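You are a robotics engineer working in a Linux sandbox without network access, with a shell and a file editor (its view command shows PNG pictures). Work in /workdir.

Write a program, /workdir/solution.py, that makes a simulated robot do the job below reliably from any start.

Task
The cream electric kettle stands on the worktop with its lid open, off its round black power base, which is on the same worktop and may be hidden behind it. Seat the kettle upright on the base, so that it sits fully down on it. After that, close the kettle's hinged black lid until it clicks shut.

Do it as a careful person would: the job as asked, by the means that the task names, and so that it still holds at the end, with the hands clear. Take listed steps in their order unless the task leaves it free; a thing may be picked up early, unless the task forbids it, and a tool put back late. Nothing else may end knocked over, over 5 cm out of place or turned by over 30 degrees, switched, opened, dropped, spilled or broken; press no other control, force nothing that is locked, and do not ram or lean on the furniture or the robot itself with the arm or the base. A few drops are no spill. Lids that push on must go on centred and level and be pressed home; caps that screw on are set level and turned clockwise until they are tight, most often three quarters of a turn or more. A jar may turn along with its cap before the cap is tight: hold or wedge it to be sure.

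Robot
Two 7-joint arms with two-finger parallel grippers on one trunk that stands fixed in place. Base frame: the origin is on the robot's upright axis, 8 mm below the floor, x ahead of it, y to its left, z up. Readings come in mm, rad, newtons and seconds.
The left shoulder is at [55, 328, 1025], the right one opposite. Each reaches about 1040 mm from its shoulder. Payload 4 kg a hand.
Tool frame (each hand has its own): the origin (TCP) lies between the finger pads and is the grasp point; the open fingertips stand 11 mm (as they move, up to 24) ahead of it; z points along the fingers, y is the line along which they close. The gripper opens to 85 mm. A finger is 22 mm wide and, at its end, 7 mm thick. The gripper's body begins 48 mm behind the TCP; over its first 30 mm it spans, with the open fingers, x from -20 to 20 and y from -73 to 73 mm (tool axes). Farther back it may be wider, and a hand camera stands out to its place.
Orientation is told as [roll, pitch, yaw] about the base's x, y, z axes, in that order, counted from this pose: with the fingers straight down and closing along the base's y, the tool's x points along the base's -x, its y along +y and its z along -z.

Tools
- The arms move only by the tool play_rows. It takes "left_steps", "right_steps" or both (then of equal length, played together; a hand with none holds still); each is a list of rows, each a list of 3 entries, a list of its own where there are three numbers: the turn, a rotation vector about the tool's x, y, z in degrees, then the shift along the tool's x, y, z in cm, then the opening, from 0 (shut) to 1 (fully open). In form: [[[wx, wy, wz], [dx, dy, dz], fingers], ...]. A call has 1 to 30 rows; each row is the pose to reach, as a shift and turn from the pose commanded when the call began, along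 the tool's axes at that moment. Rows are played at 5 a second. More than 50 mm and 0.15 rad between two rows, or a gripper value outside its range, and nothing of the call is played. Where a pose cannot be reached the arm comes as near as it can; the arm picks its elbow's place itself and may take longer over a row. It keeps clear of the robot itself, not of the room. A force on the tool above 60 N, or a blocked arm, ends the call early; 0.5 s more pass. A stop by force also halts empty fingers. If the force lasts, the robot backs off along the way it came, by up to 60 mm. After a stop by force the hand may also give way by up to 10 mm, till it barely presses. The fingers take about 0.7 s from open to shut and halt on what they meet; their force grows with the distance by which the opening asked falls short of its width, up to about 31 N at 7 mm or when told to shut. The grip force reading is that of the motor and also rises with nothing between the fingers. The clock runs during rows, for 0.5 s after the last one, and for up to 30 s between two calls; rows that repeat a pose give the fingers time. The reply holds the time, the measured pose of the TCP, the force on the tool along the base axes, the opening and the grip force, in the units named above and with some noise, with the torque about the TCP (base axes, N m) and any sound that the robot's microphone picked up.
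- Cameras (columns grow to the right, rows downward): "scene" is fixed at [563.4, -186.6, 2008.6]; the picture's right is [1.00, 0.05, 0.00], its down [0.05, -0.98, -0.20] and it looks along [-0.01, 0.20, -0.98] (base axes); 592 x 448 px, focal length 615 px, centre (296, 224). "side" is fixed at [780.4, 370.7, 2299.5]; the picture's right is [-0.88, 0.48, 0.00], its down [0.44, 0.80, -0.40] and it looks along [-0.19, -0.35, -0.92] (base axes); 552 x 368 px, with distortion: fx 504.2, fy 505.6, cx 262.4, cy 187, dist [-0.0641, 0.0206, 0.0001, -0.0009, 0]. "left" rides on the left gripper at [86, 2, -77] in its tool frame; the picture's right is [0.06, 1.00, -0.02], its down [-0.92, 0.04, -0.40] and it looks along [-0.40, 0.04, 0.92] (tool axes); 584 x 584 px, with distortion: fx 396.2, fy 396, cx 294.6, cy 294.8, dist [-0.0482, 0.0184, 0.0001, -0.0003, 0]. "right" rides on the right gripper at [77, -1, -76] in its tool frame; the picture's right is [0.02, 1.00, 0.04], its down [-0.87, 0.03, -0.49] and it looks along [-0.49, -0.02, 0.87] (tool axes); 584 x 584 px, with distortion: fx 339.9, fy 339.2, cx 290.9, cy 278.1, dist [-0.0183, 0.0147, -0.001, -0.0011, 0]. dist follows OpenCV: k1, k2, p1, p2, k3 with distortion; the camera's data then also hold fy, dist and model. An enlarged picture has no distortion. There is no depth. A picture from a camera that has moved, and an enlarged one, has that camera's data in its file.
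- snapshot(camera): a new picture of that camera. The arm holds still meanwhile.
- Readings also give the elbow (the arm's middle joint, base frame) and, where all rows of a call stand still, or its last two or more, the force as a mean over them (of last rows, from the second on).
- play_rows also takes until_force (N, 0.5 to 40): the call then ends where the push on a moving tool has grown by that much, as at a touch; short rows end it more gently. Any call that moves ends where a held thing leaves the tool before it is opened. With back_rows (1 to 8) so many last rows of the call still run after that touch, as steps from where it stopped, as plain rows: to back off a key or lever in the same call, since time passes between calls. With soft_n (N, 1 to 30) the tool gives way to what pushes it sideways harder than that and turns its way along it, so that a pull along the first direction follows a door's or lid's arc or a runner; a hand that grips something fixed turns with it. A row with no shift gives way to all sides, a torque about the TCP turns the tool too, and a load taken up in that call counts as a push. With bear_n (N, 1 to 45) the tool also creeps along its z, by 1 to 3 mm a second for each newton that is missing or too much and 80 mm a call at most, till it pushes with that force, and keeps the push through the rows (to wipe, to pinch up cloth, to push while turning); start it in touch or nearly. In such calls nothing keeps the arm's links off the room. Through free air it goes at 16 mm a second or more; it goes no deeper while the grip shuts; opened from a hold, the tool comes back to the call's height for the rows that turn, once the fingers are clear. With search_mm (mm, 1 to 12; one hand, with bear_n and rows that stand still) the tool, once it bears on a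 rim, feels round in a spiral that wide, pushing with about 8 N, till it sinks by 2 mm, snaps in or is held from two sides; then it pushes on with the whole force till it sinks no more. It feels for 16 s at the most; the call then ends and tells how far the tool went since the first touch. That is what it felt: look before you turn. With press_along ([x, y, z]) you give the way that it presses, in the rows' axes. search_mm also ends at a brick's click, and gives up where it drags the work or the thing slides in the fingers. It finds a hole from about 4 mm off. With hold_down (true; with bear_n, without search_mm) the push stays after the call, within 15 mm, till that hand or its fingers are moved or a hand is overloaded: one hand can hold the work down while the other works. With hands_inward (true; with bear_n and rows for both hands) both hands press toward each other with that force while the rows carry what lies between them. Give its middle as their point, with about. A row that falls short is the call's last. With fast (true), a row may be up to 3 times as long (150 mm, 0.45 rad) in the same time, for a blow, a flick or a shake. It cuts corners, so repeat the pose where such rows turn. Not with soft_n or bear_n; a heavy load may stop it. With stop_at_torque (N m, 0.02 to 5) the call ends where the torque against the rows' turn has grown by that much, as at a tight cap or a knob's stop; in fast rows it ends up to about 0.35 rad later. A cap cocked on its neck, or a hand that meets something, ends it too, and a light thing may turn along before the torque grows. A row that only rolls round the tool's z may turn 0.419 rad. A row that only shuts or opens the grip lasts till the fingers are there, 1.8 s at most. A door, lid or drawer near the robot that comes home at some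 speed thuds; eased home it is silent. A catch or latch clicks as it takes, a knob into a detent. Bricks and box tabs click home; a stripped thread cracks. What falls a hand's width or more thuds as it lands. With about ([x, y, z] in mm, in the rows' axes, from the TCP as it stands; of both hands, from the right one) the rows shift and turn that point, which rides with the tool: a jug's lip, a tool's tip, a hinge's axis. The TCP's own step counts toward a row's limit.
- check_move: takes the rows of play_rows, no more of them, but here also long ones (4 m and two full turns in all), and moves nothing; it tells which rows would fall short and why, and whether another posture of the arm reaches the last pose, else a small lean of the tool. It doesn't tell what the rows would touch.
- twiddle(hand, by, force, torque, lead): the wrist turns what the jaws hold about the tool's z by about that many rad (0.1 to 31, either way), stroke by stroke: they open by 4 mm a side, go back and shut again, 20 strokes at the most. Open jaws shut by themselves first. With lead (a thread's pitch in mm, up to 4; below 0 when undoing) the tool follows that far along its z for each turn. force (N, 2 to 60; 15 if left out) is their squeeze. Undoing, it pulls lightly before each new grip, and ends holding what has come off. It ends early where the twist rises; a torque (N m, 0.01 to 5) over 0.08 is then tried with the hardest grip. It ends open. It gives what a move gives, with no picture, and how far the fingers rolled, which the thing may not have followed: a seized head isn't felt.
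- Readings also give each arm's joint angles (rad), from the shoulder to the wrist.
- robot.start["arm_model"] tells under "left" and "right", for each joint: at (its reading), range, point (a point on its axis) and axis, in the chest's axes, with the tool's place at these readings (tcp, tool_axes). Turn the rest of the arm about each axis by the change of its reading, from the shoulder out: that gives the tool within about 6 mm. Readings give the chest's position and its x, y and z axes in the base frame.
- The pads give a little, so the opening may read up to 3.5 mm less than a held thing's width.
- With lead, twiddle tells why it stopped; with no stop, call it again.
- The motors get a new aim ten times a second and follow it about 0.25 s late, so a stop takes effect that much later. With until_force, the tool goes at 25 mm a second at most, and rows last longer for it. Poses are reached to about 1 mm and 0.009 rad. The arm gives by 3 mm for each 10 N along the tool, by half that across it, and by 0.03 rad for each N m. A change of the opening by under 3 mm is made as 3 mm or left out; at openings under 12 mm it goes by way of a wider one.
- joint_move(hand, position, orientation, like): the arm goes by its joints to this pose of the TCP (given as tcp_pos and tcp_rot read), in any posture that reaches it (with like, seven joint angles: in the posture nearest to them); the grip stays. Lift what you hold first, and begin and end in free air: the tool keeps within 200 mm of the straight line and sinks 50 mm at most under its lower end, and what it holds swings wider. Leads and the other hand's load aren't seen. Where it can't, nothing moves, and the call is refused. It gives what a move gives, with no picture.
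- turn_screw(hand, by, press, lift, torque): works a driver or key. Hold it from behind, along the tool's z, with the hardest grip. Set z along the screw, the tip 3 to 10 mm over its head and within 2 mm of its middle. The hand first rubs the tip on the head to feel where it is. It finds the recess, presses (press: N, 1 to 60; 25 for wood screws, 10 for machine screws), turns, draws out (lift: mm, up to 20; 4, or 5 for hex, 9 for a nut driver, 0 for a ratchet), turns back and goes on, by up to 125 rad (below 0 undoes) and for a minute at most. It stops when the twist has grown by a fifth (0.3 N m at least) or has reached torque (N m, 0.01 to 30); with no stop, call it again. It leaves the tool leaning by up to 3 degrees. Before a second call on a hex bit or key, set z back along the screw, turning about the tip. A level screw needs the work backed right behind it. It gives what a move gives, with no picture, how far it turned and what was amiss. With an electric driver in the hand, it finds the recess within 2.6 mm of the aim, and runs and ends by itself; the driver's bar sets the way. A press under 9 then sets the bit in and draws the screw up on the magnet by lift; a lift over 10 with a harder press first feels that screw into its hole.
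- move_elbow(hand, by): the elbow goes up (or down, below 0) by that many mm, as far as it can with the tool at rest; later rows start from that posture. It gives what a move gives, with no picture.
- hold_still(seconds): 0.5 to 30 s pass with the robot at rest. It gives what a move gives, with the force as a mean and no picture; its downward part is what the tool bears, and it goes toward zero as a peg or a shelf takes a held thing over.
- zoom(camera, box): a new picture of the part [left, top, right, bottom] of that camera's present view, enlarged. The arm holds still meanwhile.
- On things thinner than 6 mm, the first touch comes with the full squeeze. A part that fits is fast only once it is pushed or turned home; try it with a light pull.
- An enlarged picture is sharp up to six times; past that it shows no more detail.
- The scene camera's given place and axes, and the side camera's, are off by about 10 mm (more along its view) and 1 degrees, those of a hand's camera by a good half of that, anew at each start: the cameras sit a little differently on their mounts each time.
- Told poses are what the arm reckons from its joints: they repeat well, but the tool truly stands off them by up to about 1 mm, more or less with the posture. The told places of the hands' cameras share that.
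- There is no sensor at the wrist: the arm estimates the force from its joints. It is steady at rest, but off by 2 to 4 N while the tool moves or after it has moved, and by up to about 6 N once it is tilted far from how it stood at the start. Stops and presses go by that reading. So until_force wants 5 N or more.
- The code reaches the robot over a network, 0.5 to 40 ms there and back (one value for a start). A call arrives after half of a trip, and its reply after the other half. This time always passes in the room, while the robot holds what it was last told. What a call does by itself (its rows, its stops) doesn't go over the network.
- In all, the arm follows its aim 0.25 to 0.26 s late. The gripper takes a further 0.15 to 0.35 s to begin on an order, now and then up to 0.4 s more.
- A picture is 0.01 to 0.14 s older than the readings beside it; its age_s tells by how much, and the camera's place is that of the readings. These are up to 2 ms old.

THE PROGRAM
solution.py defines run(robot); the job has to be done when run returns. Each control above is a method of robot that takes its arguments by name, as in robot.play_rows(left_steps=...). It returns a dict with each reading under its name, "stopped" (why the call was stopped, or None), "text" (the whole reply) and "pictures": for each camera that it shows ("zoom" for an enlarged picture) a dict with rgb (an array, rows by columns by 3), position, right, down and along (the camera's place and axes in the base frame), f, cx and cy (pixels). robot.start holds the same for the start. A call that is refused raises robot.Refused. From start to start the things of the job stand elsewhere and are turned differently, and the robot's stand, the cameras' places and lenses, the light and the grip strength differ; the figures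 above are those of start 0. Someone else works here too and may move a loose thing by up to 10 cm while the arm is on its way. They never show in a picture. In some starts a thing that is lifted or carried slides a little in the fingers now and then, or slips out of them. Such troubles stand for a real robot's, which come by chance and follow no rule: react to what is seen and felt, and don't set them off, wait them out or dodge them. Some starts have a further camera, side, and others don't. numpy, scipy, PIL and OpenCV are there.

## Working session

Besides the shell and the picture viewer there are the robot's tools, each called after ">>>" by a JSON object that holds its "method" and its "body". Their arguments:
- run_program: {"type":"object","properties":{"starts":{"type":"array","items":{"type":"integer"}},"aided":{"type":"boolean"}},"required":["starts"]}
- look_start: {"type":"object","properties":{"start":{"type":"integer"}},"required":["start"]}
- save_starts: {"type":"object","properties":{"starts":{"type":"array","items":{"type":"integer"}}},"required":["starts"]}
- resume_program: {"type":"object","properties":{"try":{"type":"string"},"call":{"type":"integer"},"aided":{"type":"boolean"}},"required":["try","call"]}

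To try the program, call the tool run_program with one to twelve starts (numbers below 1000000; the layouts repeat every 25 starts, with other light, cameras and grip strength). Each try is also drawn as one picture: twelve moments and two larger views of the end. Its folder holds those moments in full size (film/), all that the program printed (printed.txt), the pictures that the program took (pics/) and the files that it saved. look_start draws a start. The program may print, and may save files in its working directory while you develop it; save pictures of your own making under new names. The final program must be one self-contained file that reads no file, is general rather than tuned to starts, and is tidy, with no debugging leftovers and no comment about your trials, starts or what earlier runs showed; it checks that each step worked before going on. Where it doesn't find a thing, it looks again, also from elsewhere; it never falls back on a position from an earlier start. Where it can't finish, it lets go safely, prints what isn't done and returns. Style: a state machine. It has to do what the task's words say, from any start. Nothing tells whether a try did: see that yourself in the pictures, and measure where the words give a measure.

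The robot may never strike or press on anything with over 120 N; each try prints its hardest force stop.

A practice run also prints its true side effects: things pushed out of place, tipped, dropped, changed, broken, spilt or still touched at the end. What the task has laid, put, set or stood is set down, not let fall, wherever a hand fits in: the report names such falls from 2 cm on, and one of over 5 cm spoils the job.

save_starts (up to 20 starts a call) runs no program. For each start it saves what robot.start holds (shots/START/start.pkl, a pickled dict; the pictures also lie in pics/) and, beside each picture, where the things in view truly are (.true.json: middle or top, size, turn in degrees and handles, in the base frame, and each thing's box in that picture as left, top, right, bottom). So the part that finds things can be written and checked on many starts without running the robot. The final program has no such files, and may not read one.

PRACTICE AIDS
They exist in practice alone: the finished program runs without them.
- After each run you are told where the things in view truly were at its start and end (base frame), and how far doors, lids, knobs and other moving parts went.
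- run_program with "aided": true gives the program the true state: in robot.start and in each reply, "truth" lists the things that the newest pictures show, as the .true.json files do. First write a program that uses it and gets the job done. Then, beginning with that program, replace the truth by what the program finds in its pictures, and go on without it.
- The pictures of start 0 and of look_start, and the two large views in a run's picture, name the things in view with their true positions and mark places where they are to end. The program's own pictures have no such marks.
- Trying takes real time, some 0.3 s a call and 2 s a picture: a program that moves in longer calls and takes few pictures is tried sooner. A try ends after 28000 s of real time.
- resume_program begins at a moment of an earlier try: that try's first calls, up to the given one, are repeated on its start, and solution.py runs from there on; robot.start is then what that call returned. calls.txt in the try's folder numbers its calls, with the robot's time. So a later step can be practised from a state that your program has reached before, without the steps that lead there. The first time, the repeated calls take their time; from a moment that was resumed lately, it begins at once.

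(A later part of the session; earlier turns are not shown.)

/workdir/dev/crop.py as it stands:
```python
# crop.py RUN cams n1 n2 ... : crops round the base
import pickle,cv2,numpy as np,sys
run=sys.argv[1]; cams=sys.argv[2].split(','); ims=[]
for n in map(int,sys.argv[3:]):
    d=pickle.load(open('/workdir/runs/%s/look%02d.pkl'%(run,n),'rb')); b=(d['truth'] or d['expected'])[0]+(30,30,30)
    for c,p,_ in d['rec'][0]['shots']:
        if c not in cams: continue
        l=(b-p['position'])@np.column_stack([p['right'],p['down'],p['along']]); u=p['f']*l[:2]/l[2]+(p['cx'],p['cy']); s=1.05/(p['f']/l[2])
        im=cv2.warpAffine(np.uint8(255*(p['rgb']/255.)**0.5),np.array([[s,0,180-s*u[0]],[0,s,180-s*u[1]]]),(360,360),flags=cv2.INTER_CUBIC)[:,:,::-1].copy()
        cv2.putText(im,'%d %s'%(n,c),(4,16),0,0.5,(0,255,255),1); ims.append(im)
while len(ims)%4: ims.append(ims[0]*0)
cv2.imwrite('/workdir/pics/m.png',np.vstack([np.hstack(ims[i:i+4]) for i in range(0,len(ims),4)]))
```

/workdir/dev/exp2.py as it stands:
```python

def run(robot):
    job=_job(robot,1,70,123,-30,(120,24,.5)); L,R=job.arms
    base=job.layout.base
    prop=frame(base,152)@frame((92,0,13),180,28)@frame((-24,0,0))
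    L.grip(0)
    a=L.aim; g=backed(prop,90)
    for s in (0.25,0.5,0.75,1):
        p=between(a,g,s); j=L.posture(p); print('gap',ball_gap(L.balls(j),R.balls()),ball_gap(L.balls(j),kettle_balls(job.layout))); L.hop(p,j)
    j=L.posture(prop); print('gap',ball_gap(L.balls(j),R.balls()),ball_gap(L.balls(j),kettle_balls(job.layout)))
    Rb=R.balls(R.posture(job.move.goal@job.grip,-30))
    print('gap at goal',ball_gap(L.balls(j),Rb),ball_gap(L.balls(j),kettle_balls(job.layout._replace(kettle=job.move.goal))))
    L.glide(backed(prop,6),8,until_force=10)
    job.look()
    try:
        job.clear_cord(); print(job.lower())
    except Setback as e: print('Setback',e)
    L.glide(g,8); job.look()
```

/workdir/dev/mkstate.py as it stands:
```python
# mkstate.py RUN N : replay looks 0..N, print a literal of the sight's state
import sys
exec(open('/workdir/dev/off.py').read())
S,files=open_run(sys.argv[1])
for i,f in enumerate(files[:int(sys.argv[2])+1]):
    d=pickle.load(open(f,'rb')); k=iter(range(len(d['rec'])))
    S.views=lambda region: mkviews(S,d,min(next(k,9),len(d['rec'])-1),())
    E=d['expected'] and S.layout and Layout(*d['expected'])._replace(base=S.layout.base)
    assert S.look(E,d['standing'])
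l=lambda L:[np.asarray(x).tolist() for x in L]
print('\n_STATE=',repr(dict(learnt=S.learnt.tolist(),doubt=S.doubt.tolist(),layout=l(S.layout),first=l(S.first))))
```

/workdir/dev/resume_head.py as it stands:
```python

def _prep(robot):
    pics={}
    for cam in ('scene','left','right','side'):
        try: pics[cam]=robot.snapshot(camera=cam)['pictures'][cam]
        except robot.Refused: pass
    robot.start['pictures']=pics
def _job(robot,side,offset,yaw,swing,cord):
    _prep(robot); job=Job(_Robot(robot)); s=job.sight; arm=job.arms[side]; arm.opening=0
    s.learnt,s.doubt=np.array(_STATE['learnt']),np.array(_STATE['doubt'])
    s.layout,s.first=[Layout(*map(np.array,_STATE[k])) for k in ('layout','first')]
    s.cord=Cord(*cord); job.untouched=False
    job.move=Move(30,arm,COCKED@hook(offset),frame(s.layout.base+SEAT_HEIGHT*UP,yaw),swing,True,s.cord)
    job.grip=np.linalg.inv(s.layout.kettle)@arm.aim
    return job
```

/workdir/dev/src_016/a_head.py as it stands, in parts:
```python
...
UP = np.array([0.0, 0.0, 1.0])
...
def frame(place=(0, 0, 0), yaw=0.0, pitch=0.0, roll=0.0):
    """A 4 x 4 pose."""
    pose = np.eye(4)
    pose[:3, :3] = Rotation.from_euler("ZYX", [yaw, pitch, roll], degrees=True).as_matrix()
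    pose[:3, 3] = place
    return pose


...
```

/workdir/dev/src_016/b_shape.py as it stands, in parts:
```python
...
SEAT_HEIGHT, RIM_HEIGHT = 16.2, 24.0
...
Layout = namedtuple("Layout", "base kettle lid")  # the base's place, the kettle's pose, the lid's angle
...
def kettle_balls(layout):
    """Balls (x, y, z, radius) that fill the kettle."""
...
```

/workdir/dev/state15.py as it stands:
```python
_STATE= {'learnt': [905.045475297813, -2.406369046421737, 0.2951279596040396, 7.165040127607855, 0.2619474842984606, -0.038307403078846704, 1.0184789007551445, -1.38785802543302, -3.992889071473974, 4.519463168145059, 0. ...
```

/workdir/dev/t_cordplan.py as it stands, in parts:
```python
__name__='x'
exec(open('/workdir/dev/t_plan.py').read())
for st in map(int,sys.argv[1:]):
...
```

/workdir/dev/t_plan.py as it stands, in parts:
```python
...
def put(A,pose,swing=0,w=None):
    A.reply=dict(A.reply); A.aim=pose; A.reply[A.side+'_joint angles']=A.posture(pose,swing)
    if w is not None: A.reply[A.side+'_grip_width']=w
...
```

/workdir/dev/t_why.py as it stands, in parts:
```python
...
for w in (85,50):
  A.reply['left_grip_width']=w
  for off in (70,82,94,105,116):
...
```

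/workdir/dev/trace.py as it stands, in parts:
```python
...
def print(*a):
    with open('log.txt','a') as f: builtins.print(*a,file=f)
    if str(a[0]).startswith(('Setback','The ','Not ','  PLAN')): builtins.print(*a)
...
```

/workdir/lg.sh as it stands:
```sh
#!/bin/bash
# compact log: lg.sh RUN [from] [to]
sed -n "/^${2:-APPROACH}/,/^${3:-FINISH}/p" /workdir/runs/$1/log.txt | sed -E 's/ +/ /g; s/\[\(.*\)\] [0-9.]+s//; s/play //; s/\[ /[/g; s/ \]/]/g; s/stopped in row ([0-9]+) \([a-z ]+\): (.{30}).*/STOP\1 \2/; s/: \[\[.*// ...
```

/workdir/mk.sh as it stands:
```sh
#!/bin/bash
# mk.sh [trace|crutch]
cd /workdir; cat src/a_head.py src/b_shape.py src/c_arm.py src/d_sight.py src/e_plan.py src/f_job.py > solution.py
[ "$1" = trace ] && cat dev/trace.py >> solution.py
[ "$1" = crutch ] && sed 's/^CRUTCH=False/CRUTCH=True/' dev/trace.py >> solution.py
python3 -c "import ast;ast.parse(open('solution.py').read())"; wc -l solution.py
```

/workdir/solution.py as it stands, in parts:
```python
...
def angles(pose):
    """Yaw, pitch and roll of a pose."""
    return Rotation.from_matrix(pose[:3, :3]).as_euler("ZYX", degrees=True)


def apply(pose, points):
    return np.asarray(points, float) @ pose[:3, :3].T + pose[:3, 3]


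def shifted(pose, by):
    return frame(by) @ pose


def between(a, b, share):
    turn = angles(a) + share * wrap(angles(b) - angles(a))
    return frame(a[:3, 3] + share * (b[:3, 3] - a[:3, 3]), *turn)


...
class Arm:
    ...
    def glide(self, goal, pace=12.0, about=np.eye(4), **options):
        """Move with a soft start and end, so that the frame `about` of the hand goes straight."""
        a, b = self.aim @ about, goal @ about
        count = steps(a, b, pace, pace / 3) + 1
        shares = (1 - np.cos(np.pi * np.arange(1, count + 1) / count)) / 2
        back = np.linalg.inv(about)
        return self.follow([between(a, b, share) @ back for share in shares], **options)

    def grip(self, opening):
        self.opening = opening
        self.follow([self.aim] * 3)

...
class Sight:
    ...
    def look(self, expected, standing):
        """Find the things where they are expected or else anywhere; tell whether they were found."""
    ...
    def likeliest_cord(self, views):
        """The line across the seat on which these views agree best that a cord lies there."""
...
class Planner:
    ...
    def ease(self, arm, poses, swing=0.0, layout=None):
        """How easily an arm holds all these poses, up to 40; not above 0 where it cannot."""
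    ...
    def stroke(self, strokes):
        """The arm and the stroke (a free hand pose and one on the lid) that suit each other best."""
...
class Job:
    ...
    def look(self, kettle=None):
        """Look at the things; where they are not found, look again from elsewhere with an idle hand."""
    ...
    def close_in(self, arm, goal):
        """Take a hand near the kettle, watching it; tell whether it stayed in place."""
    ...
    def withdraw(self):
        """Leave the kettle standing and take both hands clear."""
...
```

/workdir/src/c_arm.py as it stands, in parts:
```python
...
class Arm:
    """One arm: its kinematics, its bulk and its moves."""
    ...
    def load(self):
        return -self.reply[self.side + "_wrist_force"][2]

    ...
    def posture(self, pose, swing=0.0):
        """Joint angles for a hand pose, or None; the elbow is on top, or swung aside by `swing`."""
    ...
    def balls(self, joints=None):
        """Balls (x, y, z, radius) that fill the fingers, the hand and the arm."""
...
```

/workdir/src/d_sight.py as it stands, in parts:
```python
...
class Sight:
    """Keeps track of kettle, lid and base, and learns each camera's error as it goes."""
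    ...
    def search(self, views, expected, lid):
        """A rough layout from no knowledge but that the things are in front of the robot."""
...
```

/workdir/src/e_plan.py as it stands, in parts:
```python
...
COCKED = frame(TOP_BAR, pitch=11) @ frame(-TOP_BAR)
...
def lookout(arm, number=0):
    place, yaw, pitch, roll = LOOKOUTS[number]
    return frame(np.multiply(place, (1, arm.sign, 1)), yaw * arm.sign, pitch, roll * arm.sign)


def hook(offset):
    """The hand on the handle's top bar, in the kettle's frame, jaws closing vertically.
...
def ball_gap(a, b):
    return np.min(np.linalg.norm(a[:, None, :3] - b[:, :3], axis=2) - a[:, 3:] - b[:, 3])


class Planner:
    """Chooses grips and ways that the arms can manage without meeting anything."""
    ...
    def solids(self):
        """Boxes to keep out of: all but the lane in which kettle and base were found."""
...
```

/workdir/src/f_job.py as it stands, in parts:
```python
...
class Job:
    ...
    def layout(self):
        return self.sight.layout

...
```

>>> {"method": "resume_program", "body": {"try": "021_start15", "call": 158, "aided": true}}

```text
start 15: the program ran to its end; ended at 306 s after 61 calls; force stops 0; side effects: kettle is still touched; picture: runs/024_start15/film.png
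truly, at the start (base frame, mm): kettle middle [684.0, 9.0, 1003.0], turned 13.0 degrees; kettle base top [896.0, -47.0, 922.0], turned 179.0 degrees; kettle lid middle [705.0, 14.0, 1162.0], turned to 82.0 degrees (shut 0.0, open 82.0); towel warmer door middle [685.0, -426.0, 1104.0], turned to 0.0 degrees (shut 0.0, open 110.0); sponge middle [652.0, 196.0, 922.0]
truly, at the end (base frame, mm): kettle middle [861.0, -1.0, 1036.0], turned 120.0 degrees; kettle base top [873.0, 4.0, 922.0], turned 158.0 degrees; kettle lid middle [852.0, 18.0, 1194.0], turned to 81.9 degrees (shut 0.0, open 82.0); kettle base middle [873.0, 4.0, 917.0], turned 68.0 degrees; sponge middle [652.0, 196.0, 922.0]; kettle base cord middle [941.0, 55.0, 966.0]; kettle switch middle [932.0, 67.0, 958.0], turned to 0.1 degrees (shut 0.0, open 14.0); soap dispenser pump middle [986.0, 229.0, 1053.0], slid to -0.0 (shut 0.0, open 12.0); kettle base plug middle [1108.0, 80.0, 1055.0], turned -94.0 degrees; soap dispenser middle [990.0, 220.0, 969.0], turned -67.0 degrees; towel warmer plug middle [1092.0, -170.0, 1055.0], turned -94.0 degrees; towel warmer cord middle [1035.0, -191.0, 934.0]
truly, parts that move: kettle lid turns from 0 (shut) to 82 (open) degrees: 82 at the start, 81.8 to 82 on the way, 81.9 at the end; towel warmer door turns from 0 (shut) to 110 (open) degrees: 0 at the start, 0 to 0 on the way, 0 at the end; kettle switch turns from 0 (shut) to 14 (open) degrees: -0 at the start, -0 to 0.1 on the way, 0.1 at the end; soap dispenser pump slides from 0 (shut) to 12 (open) mm: -0 at the start, -0 to -0 on the way, -0 at the end
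Setback the kettle slid too far in the hand
```

```bash
cd /workdir && W=220 ./lg.sh 024_start15 gap; ls runs/024_start15 runs/024_start15/film
```

```text
gap 239.42535221683124 390.53747535658545
gap 153.53314738617158 285.6614584395222
gap 78.62917216454262 190.51698228414153
gap 17.569253393313147 105.38353281640582
gap 7.596101287486505 52.75709057903893
gap at goal -46.86569381312077 14.674026188906012
 left 272.7 [792.7, 10.2, 932.1] F [2.1, 1.4, -0.2] w 0.0 26.5 [0.4 0.8 -0. 1.6 0.3 -0.3 -0.2] 
 look 0 True x1  ERR base [1.1 0.8 -0.2] ket [0.7 -0.9 -1.6] yaw -1.1 lean 0.4/1 lid 84.4/81.8 byaw 89.0 [896. -47.]
CLEAR_CORD
 right 275.0 [869.9, -20.3, 1104.0] F [2.8, 0.1, -8.5] w 27.6 32.7 [0.8 1. 0.7 1.4 -0.2 -0.7 1.3] 
 look 1 True x1  ERR base [1.3 0.2 -0.3] ket [3.3 -5.9 0.4] yaw -0.8 lean 3.1/4 lid 84.5/81.8 byaw 89.0 [896. -47.]
 right 277.5 [861.3, -7.2, 1104.7] F [0.6, 0.9, -8.3] w 27.6 33.1 [0.8 1. 0.7 1.4 -0.2 -0.7 1.3] 
 look 2 True x1  ERR base [1.7 -0.2 -0.3] ket [4. -7. 2.1] yaw -0.9 lean 3.9/5 lid 83.4/81.9 byaw 89.0 [896. -47.]
 right 280.0 [857.4, 1.0, 1104.3] F [7.2, -3.6, -8.6] w 27.2 32.3 [0.8 1. 0.7 1.4 -0.2 -0.7 1.3] 
 look 3 True x1  ERR base [1.9 -0.3 -0.3] ket [5. -7.4 1.9] yaw -0.4 lean 4.2/5 lid 83.7/81.9 byaw 88.0 [896. -46.]
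 right 282.5 [855.2, 7.8, 1103.9] F [9.9, -9.4, -9.2] w 26.8 32.6 [0.9 1. 0.7 1.4 -0.2 -0.7 1.3] 
 look 4 True x1  ERR base [1.4 -0.3 -0.3] ket [4.9 -9.7 2.8] yaw -1.1 lean 5.4/6 lid 83.3/81.9 byaw 87.0 [897. -45.]
 right 285.0 [854.0, 12.4, 1103.0] F [14.0, -13.8, -12.0] w 26.4 33.0 [0.9 1. 0.7 1.4 -0.2 -0.7 1.3] 
 look 5 True x1  ERR base [1.7 -0.5 -0.3] ket [5.3 -9.1 3.2] yaw -0.7 lean 5.6/6 lid 83.2/81.9 byaw 87.0 [897. -44.]
 right 287.4 [853.9, 13.6, 1104.2] F [15.1, -18.8, -13.0] w 26.0 33.0 [0.9 1. 0.7 1.4 -0.3 -0.7 1.3] 
 look 6 True x1  ERR base [1.6 0. -0.3] ket [5.3 -5.4 1.2] yaw -1.1 lean 3.4/4 lid 83.3/81.9 byaw 84.0 [896. -39.]
Setback the kettle slid too far in the hand
 left 291.0 [735.5, 49.9, 961.0] F [26.9, -1.7, -15.0] w 0.0 26.6 [0.3 0.7 -0.1 1.7 0.4 -0.3 -0.3] 
 look 7 False x2  ERR base [2. -0.9 -0.3] ket [-1.3 0.1 -0.3] yaw -0.5 lean 1.2/1 lid 83.0/81.9 byaw 68.0 [873. 4.]
 look 8 True x2  ERR base [2. -0.9 -0.3] ket [-0.8 -0.4 -1.1] yaw -0.5 lean 1.0/1 lid 83.1/81.9 byaw 68.0 [873. 4.]
runs/024_start15:
calls.txt
film
film.png
log.txt
look00.pkl
look01.pkl
look02.pkl
look03.pkl
look04.pkl
look05.pkl
look06.pkl
look07.pkl
look08.pkl
pics
printed.txt
solution.py

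runs/024_start15/film:
00_0s.png
01_15s.png
02_38s.png
03_52s.png
04_82s.png
05_120s.png
06_158s.png
07_179s.png
08_220s.png
09_246s.png
10_287s.png
11_306s.png
```

```bash
cd /workdir && export OMP_NUM_THREADS=1; cat > dev/t_prop.py <<'E'
__name__='x'
exec(open('/workdir/dev/t_plan.py').read())
exec(open('/workdir/dev/state15.py').read())
R_=types.SimpleNamespace(start=pickle.load(open('/workdir/runs/021_start15/start.pkl','rb')))
arms=[Arm(R_,s) for s in('left','right')]; S=Sight(R_,arms); L,R=arms
S.layout,S.first=[Layout(*map(np.array,_STATE[k])) for k in ('layout','first')]; S.learnt[0]=S.layout.base[2]
for A in arms: put(A,lookout(A))
P=Planner(arms,S); base=S.layout.base; goal=frame(base+SEAT_HEIGHT*UP,123)
put(R,goal@COCKED@hook(70),-30,27); L.reply['left_grip_width']=0
Rb=np.vstack([R.balls(),R.balls()+(-6,10,5,0)]); K=kettle_balls(S.layout._replace(kettle=goal)); out=[]
for b,dy,p,r in itertools.product((90,105,120,135,150,165),(-45,-30,-15,0,15,30,45),(16,20,25),(0,-40,40,-65,65)):
    prop=frame(base,b)@frame((92,0,13),180+dy,p,r)@frame((-24,0,0))
    for sw in (0,30,-30):
        j=L.posture(prop,sw)
        if j is None: continue
        B=L.balls(j); sol=min(np.min(np.linalg.norm(B[:,:3]-np.clip(B[:,:3],lo,hi),axis=1)-B[:,3]) for lo,hi in P.solids())
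        out.append((ball_gap(B,Rb),ball_gap(B,K),(B[2:,2]-B[2:,3])[[0,1,4,5,6,7,8,9,10,11,12,13,14,15]].min()-base[2],sol,j[5],b,dy,p,r,sw))
out.sort(key=lambda o:-min(o[0],2*o[1],4*o[2]))
for o in out[:40]: print(np.round(o,1))
E
python3 dev/t_prop.py
```

```text
[ 18.8   4.4   4.3  -3.6  -0.6 135.  -15.   25.  -40.  -30. ]
[ 18.8   4.4   4.3  -3.6  -0.8 135.  -15.   25.  -40.    0. ]
[ 18.8   4.4   4.3  -3.6  -1.2 135.  -15.   25.  -40.   30. ]
[ 10.    3.1   4.3  -4.6  -1.2 120.  -15.   25.   40.    0. ]
[ 10.    3.1   4.3  -4.6  -1.4 120.  -15.   25.   40.   30. ]
[ 10.    3.1   4.3  -4.6  -1.1 120.  -15.   25.   40.  -30. ]
[ 39.4   3.1   2.5 -25.   -0.9  90.   30.   25.    0.    0. ]
[ 39.4   3.1   2.5 -25.   -0.8  90.   30.   25.    0.  -30. ]
[ 39.4   3.1   2.5 -25.   -1.1  90.   30.   25.    0.   30. ]
[ 17.3  -0.5   4.3  -8.1  -0.7 105.   15.   25.   40.  -30. ]
[ 17.3  -0.5   4.3  -8.1  -0.9 105.   15.   25.   40.    0. ]
[ 17.3  -0.5   4.3  -8.1  -1.2 105.   15.   25.   40.   30. ]
[  7.4  -0.7   4.3  14.1  -0.6 120.    0.   25.   40.  -30. ]
[  7.4  -0.7   4.3  14.1  -0.9 120.    0.   25.   40.    0. ]
[  7.4  -0.7   4.3  14.1  -1.2 120.    0.   25.   40.   30. ]
[ 48.8  -2.    4.3 -16.6  -1.  135.  -30.   25.  -40.  -30. ]
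[ 48.8  -2.    4.3 -16.6  -1.2 135.  -30.   25.  -40.    0. ]
[ 48.8  -2.    4.3 -16.6  -1.4 135.  -30.   25.  -40.   30. ]
[ 68.   -3.    4.3 -28.   -1.1 120.  -15.   25.  -40.  -30. ]
[ 68.   -3.    4.3 -28.   -1.4 120.  -15.   25.  -40.   30. ]
[ 68.   -3.    4.3 -28.   -1.2 120.  -15.   25.  -40.    0. ]
[ -6.9   6.5   4.3 -26.   -0.6 135.    0.   25.  -40.    0. ]
[ -6.9   6.5   4.3 -26.   -0.9 135.    0.   25.  -40.   30. ]
[ -6.9   6.5   4.3 -26.   -0.2 135.    0.   25.  -40.  -30. ]
[ -7.5   7.9   4.3 -26.   -0.4 150.    0.   25.  -40.  -30. ]
[ -7.5   7.9   4.3 -26.   -0.4 150.    0.   25.  -40.    0. ]
[ -7.5   7.9   4.3 -26.   -0.7 150.    0.   25.  -40.   30. ]
[ -7.7   1.4   4.3   9.8  -0.6 105.   30.   25.   40.    0. ]
[ -7.7   1.4   4.3   9.8  -0.9 105.   30.   25.   40.   30. ]
[ -7.7   1.4   4.3   9.8  -0.3 105.   30.   25.   40.  -30. ]
[  9.1  -3.9   4.3  -9.9  -0.2 120.   15.   25.  -40.  -30. ]
[  9.1  -3.9   4.3  -9.9  -0.6 120.   15.   25.  -40.    0. ]
[  9.1  -3.9   4.3  -9.9  -0.9 120.   15.   25.  -40.   30. ]
[ 40.1  -4.4   4.3 -13.   -0.6 120.    0.   25.  -40.  -30. ]
[ 40.1  -4.4   4.3 -13.   -0.9 120.    0.   25.  -40.    0. ]
[ 40.1  -4.4   4.3 -13.   -1.2 120.    0.   25.  -40.   30. ]
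[ 23.4  -4.7   2.5 -10.3  -0.7 105.   15.   25.    0.  -30. ]
[ 23.4  -4.7   2.5 -10.3  -0.9 105.   15.   25.    0.    0. ]
[ 23.4  -4.7   2.5 -10.3  -1.2 105.   15.   25.    0.   30. ]
[ 72.5  -5.8   4.3 -28.   -0.9  90.   30.   25.  -40.    0. ]
```

View /workdir/runs/024_start15/film/10_287s.png

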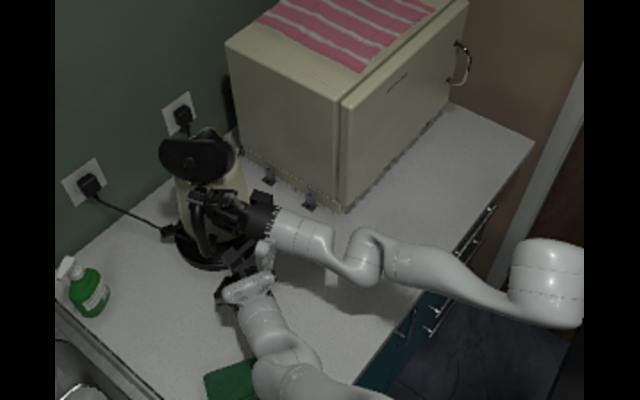

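```bash
cd /workdir && sed -i 's/prop=frame(base,152)@frame((92,0,13),180,28)/prop=frame(base,133)@frame((92,0,13),165,26,-40)/' dev/exp2.py && ./mk.sh trace; cat dev/state15.py dev/resume_head.py dev/exp2.py >> solution.py
```

```text
1336 solution.py
```

>>> {"method": "resume_program", "body": {"try": "021_start15", "call": 158, "aided": true}}

```text
start 15: the program ran to its end; ended at 309 s after 87 calls; force stops 0; side effects: kettle is still touched; picture: runs/025_start15/film.png
truly, at the start (base frame, mm): kettle middle [684.0, 9.0, 1003.0], turned 13.0 degrees; kettle base top [896.0, -47.0, 922.0], turned 179.0 degrees; kettle lid middle [705.0, 14.0, 1162.0], turned to 82.0 degrees (shut 0.0, open 82.0); towel warmer door middle [685.0, -426.0, 1104.0], turned to 0.0 degrees (shut 0.0, open 110.0); sponge middle [652.0, 196.0, 922.0]
truly, at the end (base frame, mm): kettle middle [875.0, 14.0, 1025.0], turned 125.0 degrees; kettle base top [884.0, -9.0, 922.0], turned 157.0 degrees; kettle lid middle [853.0, 33.0, 1182.0], turned to 82.0 degrees (shut 0.0, open 82.0); kettle switch middle [944.0, 89.0, 952.0], turned to 0.0 degrees (shut 0.0, open 14.0); kettle base cord middle [942.0, 59.0, 965.0]; kettle base middle [884.0, -9.0, 917.0], turned 67.0 degrees; sponge middle [652.0, 196.0, 922.0]; soap dispenser middle [990.0, 220.0, 969.0], turned -67.0 degrees; soap dispenser pump middle [986.0, 229.0, 1053.0], slid to -0.0 (shut 0.0, open 12.0); kettle base plug middle [1108.0, 80.0, 1055.0], turned -94.0 degrees; towel warmer plug middle [1092.0, -170.0, 1055.0], turned -94.0 degrees; towel warmer cord middle [1035.0, -191.0, 934.0]
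truly, parts that move: kettle lid turns from 0 (shut) to 82 (open) degrees: 82 at the start, 81.8 to 82 on the way, 82 at the end; towel warmer door turns from 0 (shut) to 110 (open) degrees: 0 at the start, 0 to 0 on the way, 0 at the end; kettle switch turns from 0 (shut) to 14 (open) degrees: 0 at the start, 0 to 0 on the way, 0 at the end; soap dispenser pump slides from 0 (shut) to 12 (open) mm: -0 at the start, -0 to -0 on the way, -0 at the end
Setback the cord does not give way
```

```bash
cd /workdir && R=$(ls runs | tail -1); echo $R; W=220 ./lg.sh $R gap
```

```text
025_start15
gap 257.21953728258904 386.724584704631
gap 167.0770832608991 278.88593185680935
gap 101.94244449828946 181.3824143005509
gap 91.69091875625375 97.80314861054364
gap 78.0093827031246 52.26234600782537
gap at goal 30.44827310381227 1.2530155004207444
 left 270.8 [822.2, 45.5, 931.3] F [1.9, 1.9, -1.2] w 0.0 27.0 [0.1 1.1 0. 1.1 1.7 -0.9 -1.9] 
 look 0 True x1  ERR base [0.8 1.1 0.] ket [0.9 -0.4 -2.3] yaw -1.2 lean 0.6/1 lid 85.0/81.8 byaw 89.0 [896. -47.]
CLEAR_CORD
 right 273.0 [869.7, -19.4, 1104.5] F [1.4, 0.0, -7.6] w 27.6 32.2 [0.8 1. 0.7 1.4 -0.2 -0.7 1.3] 
 look 1 True x1  ERR base [0.6 0.9 0.1] ket [4. -5.1 -0.3] yaw -1.0 lean 2.8/4 lid 84.8/81.8 byaw 89.0 [896. -47.]
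 right 275.6 [860.9, -5.7, 1105.3] F [1.9, 0.6, -9.2] w 27.6 32.6 [0.8 1. 0.7 1.4 -0.2 -0.7 1.3] 
 look 2 True x1  ERR base [0.8 0.6 0.1] ket [4.5 -6.8 0.8] yaw -0.9 lean 4.0/5 lid 84.1/81.9 byaw 89.0 [896. -47.]
 right 278.1 [854.2, 6.0, 1105.8] F [1.5, 0.0, -9.3] w 27.2 33.3 [0.9 1. 0.7 1.4 -0.2 -0.7 1.3] 
 look 3 True x1  ERR base [1.5 -0. 0.1] ket [6.2 -8.1 2.4] yaw -0.5 lean 5.0/6 lid 83.6/81.9 byaw 88.0 [896. -45.]
 right 280.6 [850.4, 16.2, 1105.3] F [2.1, -0.4, -8.4] w 26.0 32.9 [0.9 1. 0.7 1.4 -0.2 -0.7 1.3] 
 look 4 True x1  ERR base [1. 0.3 0.1] ket [6.1 -8.5 3.4] yaw -0.8 lean 5.8/6 lid 83.4/81.9 byaw 86.0 [897. -43.]
 right 283.1 [848.4, 23.1, 1105.8] F [4.6, -1.6, -9.1] w 26.0 33.0 [0.9 0.9 0.7 1.4 -0.2 -0.6 1.3] 
 look 5 True x1  ERR base [1.2 0.4 0.2] ket [5. -6.2 1.3] yaw -0.8 lean 4.0/5 lid 83.3/81.9 byaw 84.0 [898. -40.]
 right 285.6 [844.5, 34.8, 1105.6] F [3.3, -2.6, -8.5] w 25.6 32.4 [0.9 0.9 0.7 1.4 -0.2 -0.6 1.3] 
 look 6 True x1  ERR base [1.3 0.2 0.2] ket [4.8 -7.9 2.4] yaw -1.0 lean 4.7/5 lid 83.8/81.9 byaw 82.0 [899. -38.]
 right 288.2 [841.1, 44.0, 1105.2] F [6.1, -5.5, -8.5] w 25.6 32.6 [0.9 1. 0.7 1.4 -0.2 -0.6 1.3] 
 look 7 True x1  ERR base [1.2 0.6 0.3] ket [5.4 -8. 2.5] yaw -0.2 lean 4.9/6 lid 84.1/81.9 byaw 79.0 [899. -37.]
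 right 290.4 [841.3, 47.5, 1104.9] F [5.2, -4.4, -8.4] w 26.0 32.7 [0.9 0.9 0.7 1.4 -0.2 -0.6 1.3] 
 look 8 True x1  ERR base [1.3 0.7 0.3] ket [5.1 -7.1 2.4] yaw -0.5 lean 4.3/5 lid 83.5/81.9 byaw 77.0 [898. -36.]
 right 292.4 [840.1, 51.2, 1105.9] F [6.7, -3.6, -7.5] w 25.6 32.9 [1. 1. 0.8 1.4 -0.3 -0.5 1.3] 
 look 9 True x2  ERR base [1.9 0.8 0.3] ket [4.4 -5.5 2.1] yaw -0.5 lean 3.2/4 lid 83.2/82.0 byaw 73.0 [895. -31.]
 right 301.1 [837.6, 53.4, 1104.8] F [6.0, -3.5, -7.3] w 25.6 33.1 [1. 1. 0.8 1.4 -0.4 -0.5 1.4] 
 look 10 True x1  ERR base [1.6 0.7 0.4] ket [5.5 -6.2 0.9] yaw -0.3 lean 3.8/4 lid 83.8/82.0 byaw 73.0 [895. -31.]
 right 303.0 [836.7, 54.3, 1105.4] F [6.1, -3.0, -7.7] w 25.6 33.4 [1. 1. 0.9 1.4 -0.5 -0.4 1.4] 
 look 11 True x1  ERR base [1.3 1. 0.5] ket [5.9 -6.1 0.8] yaw -0.8 lean 3.9/5 lid 83.9/82.0 byaw 73.0 [895. -31.]
 right 305.0 [835.5, 55.2, 1105.3] F [7.2, -3.1, -7.0] w 26.0 32.8 [1.1 1. 0.9 1.3 -0.6 -0.4 1.4] 
 look 12 True x1  ERR base [1.2 1.2 0.5] ket [7.2 -6.2 1.3] yaw -0.1 lean 4.3/5 lid 83.9/82.0 byaw 72.0 [895. -31.]
Setback the cord does not give way
 left 308.6 [786.4, 113.0, 968.2] F [-0.9, 0.9, -0.6] w 0.0 26.1 [-0. 0.9 0. 1.2 1.7 -1. -1.8] 
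 look 13 True x2  ERR base [1.6 1. 0.4] ket [4.9 -1.5 1.7] yaw -0.3 lean 2.8/3 lid 82.4/82.0 byaw 67.0 [884. -9.]
```

```bash
cd /workdir && export OMP_NUM_THREADS=1; python3 - <<'E'
import glob,json,pickle,re
seen={}
for st in range(14):
    for f in glob.glob(f'shots/{st}/pics/*.true.json'):
        j=json.load(open(f)); j=j if isinstance(j,list) else j.get('things',j)
        for x in j: seen.setdefault(st,{}).setdefault(x['name']+('T' if 'top' in x else ''),x)
for f in sorted(glob.glob('runs/*/start.pkl')):
    st=int(re.search(r'start(\d+)/',f).group(1))%25
    d=pickle.load(open(f,'rb'))
    for x in d.get('truth',[]): seen.setdefault(st,{}).setdefault(x['name']+('T' if 'top' in x else ''),x)
for st in sorted(seen):
    T=seen[st]; print(st,T['kettle baseT']['top'],T['kettle baseT']['yaw'],'ket',T['kettle']['centre'],T['kettle']['yaw'],'sponge',T.get('sponge',{}).get('centre'),'door',T.get('towel warmer door',{}).get('pivot'))
E
grep -n -E "play_rows|joint_move" runs/021_start15/calls.txt | sed -n 15,40p; sed -n 1,20p runs/021_start15/log.txt | cut -c1-200
```

```text
0 [841.0, -25.0, 935.0] -2.0 ket [597.0, -11.0, 1016.0] 153.0 sponge [597.0, 221.0, 934.0] door [648.0, -219.0, 1088.0]
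1 [828.0, -154.0, 935.0] -7.0 ket [575.0, -102.0, 1016.0] -10.0 sponge [577.0, 108.0, 934.0] door [620.0, -331.0, 1088.0]
2 [943.0, 23.0, 930.0] -59.0 ket [649.0, 4.0, 1012.0] 9.0 sponge [517.0, 217.0, 930.0] door [673.0, -204.0, 1084.0]
3 [978.0, -108.0, 917.0] 71.0 ket [672.0, -66.0, 998.0] -5.0 sponge [622.0, 172.0, 917.0] door [667.0, -268.0, 1070.0]
4 [846.0, -22.0, 919.0] 1.0 ket [581.0, 1.0, 1001.0] -165.0 sponge [541.0, 171.0, 919.0] door [662.0, -225.0, 1073.0]
5 [870.0, 13.0, 922.0] 0.0 ket [606.0, 24.0, 1003.0] 152.0 sponge [564.0, 234.0, 922.0] door [682.0, -186.0, 1076.0]
6 [869.0, 56.0, 929.0] 4.0 ket [593.0, 49.0, 1010.0] -155.0 sponge [605.0, 230.0, 928.0] door [698.0, -157.0, 1082.0]
7 [865.0, -79.0, 935.0] -3.0 ket [644.0, -56.0, 1016.0] 175.0 sponge [576.0, 145.0, 935.0] door [667.0, -268.0, 1088.0]
8 [850.0, -46.0, 924.0] -4.0 ket [579.0, -15.0, 1005.0] 166.0 sponge [599.0, 182.0, 923.0] door [649.0, -233.0, 1077.0]
9 [911.0, -56.0, 936.0] -79.0 ket [678.0, -47.0, 1018.0] -10.0 sponge [561.0, 149.0, 936.0] door [697.0, -254.0, 1090.0]
10 [871.0, -14.0, 923.0] -1.0 ket [618.0, -2.0, 1004.0] 176.0 sponge [645.0, 214.0, 922.0] door [682.0, -212.0, 1076.0]
11 [853.0, -27.0, 929.0] -2.0 ket [574.0, 3.0, 1011.0] -151.0 sponge [566.0, 188.0, 929.0] door [660.0, -222.0, 1083.0]
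12 [914.0, 51.0, 919.0] 56.0 ket [625.0, 57.0, 1000.0] 165.0 sponge [548.0, 289.0, 919.0] door [685.0, -163.0, 1073.0]
13 [891.0, 67.0, 936.0] -172.0 ket [651.0, 84.0, 1017.0] 1.0 sponge [523.0, 265.0, 936.0] door [670.0, -153.0, 1090.0]
15 [896.0, -47.0, 922.0] 179.0 ket [684.0, 9.0, 1003.0] 13.0 sponge [652.0, 196.0, 922.0] door [684.0, -216.0, 1075.0]
17 [900.0, 84.0, 926.0] 165.0 ket [648.0, 74.0, 1008.0] 25.0 sponge [543.0, 294.0, 926.0] door [696.0, -144.0, 1080.0]
18 [898.0, -24.0, 931.0] 154.0 ket [658.0, 0.0, 1013.0] -3.0 sponge [651.0, 209.0, 931.0] door [667.0, -226.0, 1085.0]
19:19 48.6 s joint_move
24:24 51.8 s joint_move
25:25 54.2 s joint_move
26:26 56.9 s joint_move
27:27 59.9 s joint_move
28:28 74.7 s joint_move
29:29 77.2 s joint_move
30:30 79.7 s joint_move
31:31 82.3 s joint_move
32:32 85.3 s joint_move
33:33 100.2 s joint_move
38:38 104.7 s play_rows
39:39 119.9 s joint_move
40:40 122.6 s joint_move
41:41 124.9 s joint_move
42:42 139.5 s joint_move
43:43 141.6 s joint_move
48:48 144.5 s joint_move
53:53 148.0 s play_rows
58:58 151.2 s play_rows
63:63 153.6 s play_rows
64:64 155.3 s play_rows
65:65 157.6 s play_rows
66:66 159.6 s play_rows
71:71 163.1 s play_rows
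76:76 166.8 s play_rows
UNFOLD
    play left 1.6 [374.5, 335.3, 1129.7] F [0.1, -0.1, -0.2] w 50.4 0.0 [ 2.  -0.7  1.1  1.6  0.6  1.8  2.3]    
    play right 16.9 [374.1, -334.9, 1129.3] F [0.5, 1.3, 0.6] w 50.4 0.1 [-1.9 -0.4 -1.3  1.6 -0.4  1.7 -2.6]    
SURVEY
  look 0 True x1 [(394, 408), (514, 655), (200, 256)] 7.5s ERR base [ 2.7 -3.5 -0.6] ket [ 1.5 -3.5 -0.2] yaw -0.0 lean 0.0/0 lid 81.9/82.0 byaw 179.0 [896. -47.]
  look 1 True x1 [(374, 397), (564, 700), (239, 274)] 0.7s ERR base [ 1.4  1.3 -0.5] ket [ 0.7  0.5 -0.1] yaw 0.1 lean 0.0/0 lid 82.0/82.0 byaw 179.0 [896. -47.]
  look 2 True x1 [(391, 414), (558, 700), (214, 259)] 0.7s ERR base [ 1.3  1.6 -0.5] ket [ 1.   0.9 -0.1] yaw 0.1 lean 0.0/0 lid 81.8/82.0 byaw 179.0 [896. -47.]
  PLAN cord 120 24 0.63
APPROACH
  PLAN 17.1 left offset 94 from [654.3   2.8 904.9] 13 to [654.8  -1.6 904.9] 90 swing 0 2.4s
    play left 104.7 [399.9, 209.9, 1260.0] F [1.2, 0.3, -3.2] w 50.4 0.0 [ 0.2 -0.6  0.   2.1  2.8 -0.6  2.3]    
  look 3 True x1 [(396, 418), (502, 611), (220, 264)] 0.7s ERR base [ 1.4  1.6 -0.1] ket [ 0.9  0.8 -0.1] yaw 0.1 lean 0.0/0 lid 81.6/82.0 byaw 89.0 [896. -47.]
  look 4 True x1 [(363, 385), (544, 657), (192, 247)] 0.7s ERR base [ 1.3  1.5 -0. ] ket [ 1.   0.8 -0. ] yaw 0.1 lean 0.0/0 lid 81.7/82.0 byaw 89.0 [896. -47.]
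GRASP
    play left 148.0 [725.7, 70.3, 1084.7] F [-0.5, 1.6, -3.7] w 50.4 0.0 [-0.1  0.9 -0.   1.3  1.4 -1.4 -2.4]    
  look 5 True x1 [(342, 361), (490, 607), (162, 197)] 0.8s ERR base [ 1.2  1.5 -0. ] ket [ 0.8  0.8 -0. ] yaw 0.0 lean 0.0/0 lid 81.8/82.0 byaw 89.0 [896. -47.]
    play left 151.2 [738.7, 27.3, 1084.5] F [1.4, 2.5, -4.1] w 50.4 0.2 [-0.   0.9 -0.1  1.3  1.4 -1.3 -2.5]    
  look 6 True x1 [(324, 343), (406, 501), (124, 156)] 0.7s ERR base [ 1.3  1.4 -0. ] ket [ 0.8  0.8 -0. ] yaw 0.1 lean 0.0/0 lid 81.9/82.0 byaw 89.0 [896. -47.]
    play left 153.6 [738.7, 27.8, 1084.6] F [1.4, 2.6, -4.2] w 39.3 0.1 [-0.   0.9 -0.1  1.3  1.4 -1.3 -2.5]    
    play left 155.3 [738.6, 27.7, 1084.1] F [2.0, 0.3, -1.4] w 39.3 0.1 [-0.   0.9 -0.1  1.3  1.4 -1.3 -2.7]    
```

>>> {"method": "save_starts", "body": {"starts": [14,15,16,17,18,19,20,21,22,23,24]}}

```text
shots/14: start.pkl, pics/000_scene.true.json, pics/000_right.true.json, pics/000_left.true.json, pics/000_side.true.json
shots/15: start.pkl, pics/000_scene.true.json, pics/000_right.true.json, pics/000_left.true.json, pics/000_side.true.json
shots/16: start.pkl, pics/000_scene.true.json, pics/000_right.true.json, pics/000_left.true.json, pics/000_side.true.json
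shots/17: start.pkl, pics/000_scene.true.json, pics/000_right.true.json, pics/000_left.true.json, pics/000_side.true.json
shots/18: start.pkl, pics/000_scene.true.json, pics/000_right.true.json, pics/000_left.true.json, pics/000_side.true.json
shots/19: start.pkl, pics/000_scene.true.json, pics/000_right.true.json, pics/000_left.true.json, pics/000_side.true.json
shots/20: start.pkl, pics/000_scene.true.json, pics/000_right.true.json, pics/000_left.true.json, pics/000_side.true.json
shots/21: start.pkl, pics/000_scene.true.json, pics/000_right.true.json, pics/000_left.true.json, pics/000_side.true.json
shots/22: start.pkl, pics/000_scene.true.json, pics/000_right.true.json, pics/000_left.true.json, pics/000_side.true.json
shots/23: start.pkl, pics/000_scene.true.json, pics/000_right.true.json, pics/000_left.true.json, pics/000_side.true.json
shots/24: start.pkl, pics/000_scene.true.json, pics/000_right.true.json, pics/000_left.true.json, pics/000_side.true.json
```

```bash
cd /workdir && export OMP_NUM_THREADS=1; python3 - <<'E'
import glob,json,pickle,re
seen={}
for st in range(25):
    for f in glob.glob(f'shots/{st}/pics/*.true.json'):
        j=json.load(open(f)); j=j if isinstance(j,list) else j.get('things',j)
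        for x in j: seen.setdefault(st,{}).setdefault(x['name']+('T' if 'top' in x else ''),x)
for st in range(13,25):
    T=seen[st]; print(st,T['kettle baseT']['top'],T['kettle baseT']['yaw'],'ket',T['kettle']['centre'],T['kettle']['yaw'],'sponge',T.get('sponge',{}).get('centre'),'door',T.get('towel warmer door',{}).get('pivot'))
E
grep -h "PLAN cord" runs/*/log.txt | sort -k5 -r | head -12; grep -l "PLAN cord 1[012].* 0.[4-9]" runs/*/log.txt
```

```text
13 [891.0, 67.0, 936.0] -172.0 ket [651.0, 84.0, 1017.0] 1.0 sponge [523.0, 265.0, 936.0] door [670.0, -153.0, 1090.0]
14 [942.0, -93.0, 918.0] 76.0 ket [630.0, -50.0, 999.0] 2.0 sponge [538.0, 133.0, 917.0] door [636.0, -256.0, 1071.0]
15 [896.0, -47.0, 922.0] 179.0 ket [684.0, 9.0, 1003.0] 13.0 sponge [652.0, 196.0, 922.0] door [684.0, -216.0, 1075.0]
16 [956.0, -119.0, 917.0] 16.0 ket [632.0, -90.0, 998.0] 8.0 sponge [548.0, 161.0, 916.0] door [636.0, -291.0, 1070.0]
17 [900.0, 84.0, 926.0] 165.0 ket [648.0, 74.0, 1008.0] 25.0 sponge [543.0, 294.0, 926.0] door [696.0, -144.0, 1080.0]
18 [898.0, -24.0, 931.0] 154.0 ket [658.0, 0.0, 1013.0] -3.0 sponge [651.0, 209.0, 931.0] door [667.0, -226.0, 1085.0]
19 [831.0, 103.0, 919.0] 6.0 ket [586.0, 73.0, 1000.0] 10.0 sponge [584.0, 294.0, 919.0] door [665.0, -115.0, 1073.0]
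20 [893.0, 82.0, 931.0] 19.0 ket [638.0, 74.0, 1012.0] 17.0 sponge [528.0, 227.0, 931.0] door [681.0, -149.0, 1085.0]
21 [868.0, 51.0, 931.0] 6.0 ket [638.0, 29.0, 1013.0] 37.0 sponge [562.0, 230.0, 931.0] door [702.0, -167.0, 1085.0]
22 [903.0, 111.0, 931.0] -63.0 ket [629.0, 78.0, 1012.0] 21.0 sponge [579.0, 247.0, 930.0] door [695.0, -122.0, 1084.0]
23 [833.0, -145.0, 929.0] -7.0 ket [581.0, -120.0, 1011.0] -145.0 sponge [581.0, 118.0, 929.0] door [624.0, -322.0, 1083.0]
24 [879.0, -80.0, 933.0] -2.0 ket [623.0, -48.0, 1014.0] -7.0 sponge [657.0, 145.0, 932.0] door [685.0, -273.0, 1086.0]
  PLAN cord 120 24 0.63
  PLAN cord 136 45 0.62
  PLAN cord 120 33 0.57
  PLAN cord 120 33 0.56
  PLAN cord 120 36 0.53
  PLAN cord 116 36 0.53
  PLAN cord 124 42 0.52
  PLAN cord 124 57 0.46
  PLAN cord 112 39 0.46
  PLAN cord 268 63 0.31
  PLAN cord 308 57 0.27
  PLAN cord 12 54 0.25
runs/013_start13/log.txt
runs/014_start13/log.txt
runs/015_start38/log.txt
runs/016_start38/log.txt
runs/016_start63/log.txt
runs/021_start15/log.txt
runs/021_start17/log.txt
```

View /workdir/shots/15/pics/000_side.png

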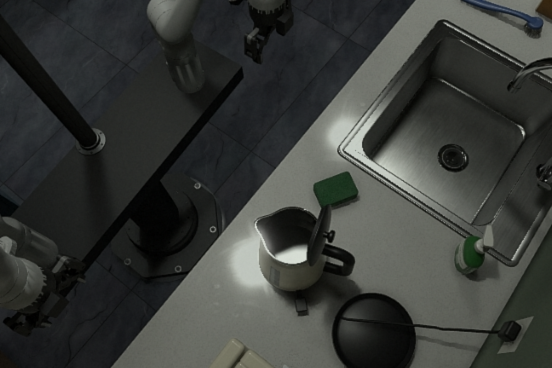

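```bash
cd /workdir && export OMP_NUM_THREADS=1; python3 dev/mkstate.py 021_start15 2 > dev/state15a.py; cat > dev/exp3.py <<'E'

def run(robot):
    job=_job(robot,1,70,123,-30,(120,24,.5)); L,R=job.arms; job.move=job.grip=None; job.untouched=True; R.opening=50
    base=job.layout.base; c=job.sight.cord
    spot=apply(frame(base,c.bearing-35),(95,0,14)); way=apply(frame(yaw=c.bearing+172),(1,0,0))
    strokes=[[frame(spot+d*way,yaw,pitch)@frame((-24,0,0)) for d in (-25,40)] for yaw in range(-75,1,15) for pitch in (30,40,50,60)]
    for s in strokes: print('gap',angles(s[0])[:2],[round(job.planner.ease(L,[p],layout=job.layout),1) for p in s])
    arm,(start,end)=job.planner.stroke([s for s in strokes if job.planner.ease(L,s,layout=job.layout)>0])
    print('gap chosen',angles(start))
    arm.grip(0)
    job.close_in(arm,shifted(start,50*UP)); arm.glide(start,6,until_force=10); job.look()
    for s in (0.4,0.55,0.7,0.85,1):
        arm.glide(between(start,end,s),4,until_force=12); job.look()
    job.withdraw(); job.look(); job.sight.likeliest_cord(job.sight.last_views)
E
./mk.sh trace; cat dev/state15a.py dev/resume_head.py dev/exp3.py >> solution.py
```

```text
1336 solution.py
```

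>>> {"method": "resume_program", "body": {"try": "021_start15", "call": 37, "aided": true}}

```text
start 15: the program crashed; ended at 100 s after 4 calls; force stops 0; side effects: none; picture: runs/027_start15/film.png
truly, at the start (base frame, mm): kettle middle [684.0, 9.0, 1003.0], turned 13.0 degrees; kettle base top [896.0, -47.0, 922.0], turned 179.0 degrees; kettle lid middle [705.0, 14.0, 1162.0], turned to 82.0 degrees (shut 0.0, open 82.0); towel warmer door middle [685.0, -426.0, 1104.0], turned to 0.0 degrees (shut 0.0, open 110.0); sponge middle [652.0, 196.0, 922.0]
truly, at the end (base frame, mm): kettle middle [684.0, 9.0, 1003.0], turned 13.0 degrees; kettle base top [896.0, -47.0, 922.0], turned 179.0 degrees; kettle lid middle [705.0, 14.0, 1162.0], turned to 82.0 degrees (shut 0.0, open 82.0); towel warmer door middle [685.0, -426.0, 1104.0], turned to 0.0 degrees (shut 0.0, open 110.0); sponge middle [652.0, 196.0, 922.0]
truly, parts that move: kettle lid turns from 0 (shut) to 82 (open) degrees: 82 at the start, 82 to 82 on the way, 82 at the end; towel warmer door turns from 0 (shut) to 110 (open) degrees: 0 at the start, 0 to 0 on the way, 0 at the end
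Traceback (most recent call last):
  File "solution.py", line 1361, in run
    arm,(start,end)=job.planner.stroke([s for s in strokes if job.planner.ease(L,s,layout=job.layout)>0])
                    ~~~~~~~~~~~~~~~~~~^^^^^^^^^^^^^^^^^^^^^^^^^^^^^^^^^^^^^^^^^^^^^^^^^^^^^^^^^^^^^^^^^^^
  File "solution.py", line 916, in stroke
    best = max(itertools.product(self.arms, strokes), key=worth)
ValueError: max() iterable argument is empty
```

```bash
cd /workdir && R=$(ls runs | tail -1); echo $R; W=220 ./lg.sh $R gap; python3 dev/crop.py $R side,scene,left 2 5 7 8
```

```text
027_start15
gap [-75. 30.] [0.0, 0.0]
gap [-75. 40.] [0.0, 0.0]
gap [-75. 50.] [0.0, 0.0]
gap [-75. 60.] [0.0, 0.0]
gap [-60. 30.] [np.float64(-50.0), np.float64(-56.1)]
gap [-60. 40.] [np.float64(-50.7), 0.0]
gap [-60. 50.] [0.0, 0.0]
gap [-60. 60.] [0.0, 0.0]
gap [-45. 30.] [np.float64(-46.7), np.float64(-42.7)]
gap [-45. 40.] [np.float64(-50.0), np.float64(-30.8)]
gap [-45. 50.] [np.float64(-50.0), 0.0]
gap [-45. 60.] [0.0, 0.0]
gap [-30. 30.] [np.float64(-31.3), np.float64(-27.1)]
gap [-30. 40.] [np.float64(-38.0), np.float64(-18.7)]
gap [-30. 50.] [np.float64(-38.0), 0.0]
gap [-30. 60.] [0.0, 0.0]
gap [-15. 30.] [np.float64(-28.0), np.float64(-85.3)]
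gap [-15. 40.] [0.0, np.float64(-83.4)]
gap [-15. 50.] [0.0, 0.0]
gap [-15. 60.] [0.0, 0.0]
gap [0. 30.] [np.float64(-104.1), np.float64(-196.9)]
gap [0. 40.] [np.float64(-79.6), np.float64(-120.8)]
gap [0. 50.] [np.float64(-105.7), 0.0]
gap [0. 60.] [0.0, 0.0]Traceback (most recent call last):
  File "/workdir/dev/crop.py", line 5, in <module>
    d=pickle.load(open('/workdir/runs/%s/look%02d.pkl'%(run,n),'rb')); b=(d['truth'] or d['expected'])[0]+(30,30,30)
                  ~~~~^^^^^^^^^^^^^^^^^^^^^^^^^^^^^^^^^^^^^^^^^^^^^^
FileNotFoundError: [Errno 2] No such file or directory: '/workdir/runs/027_start15/look02.pkl'
```

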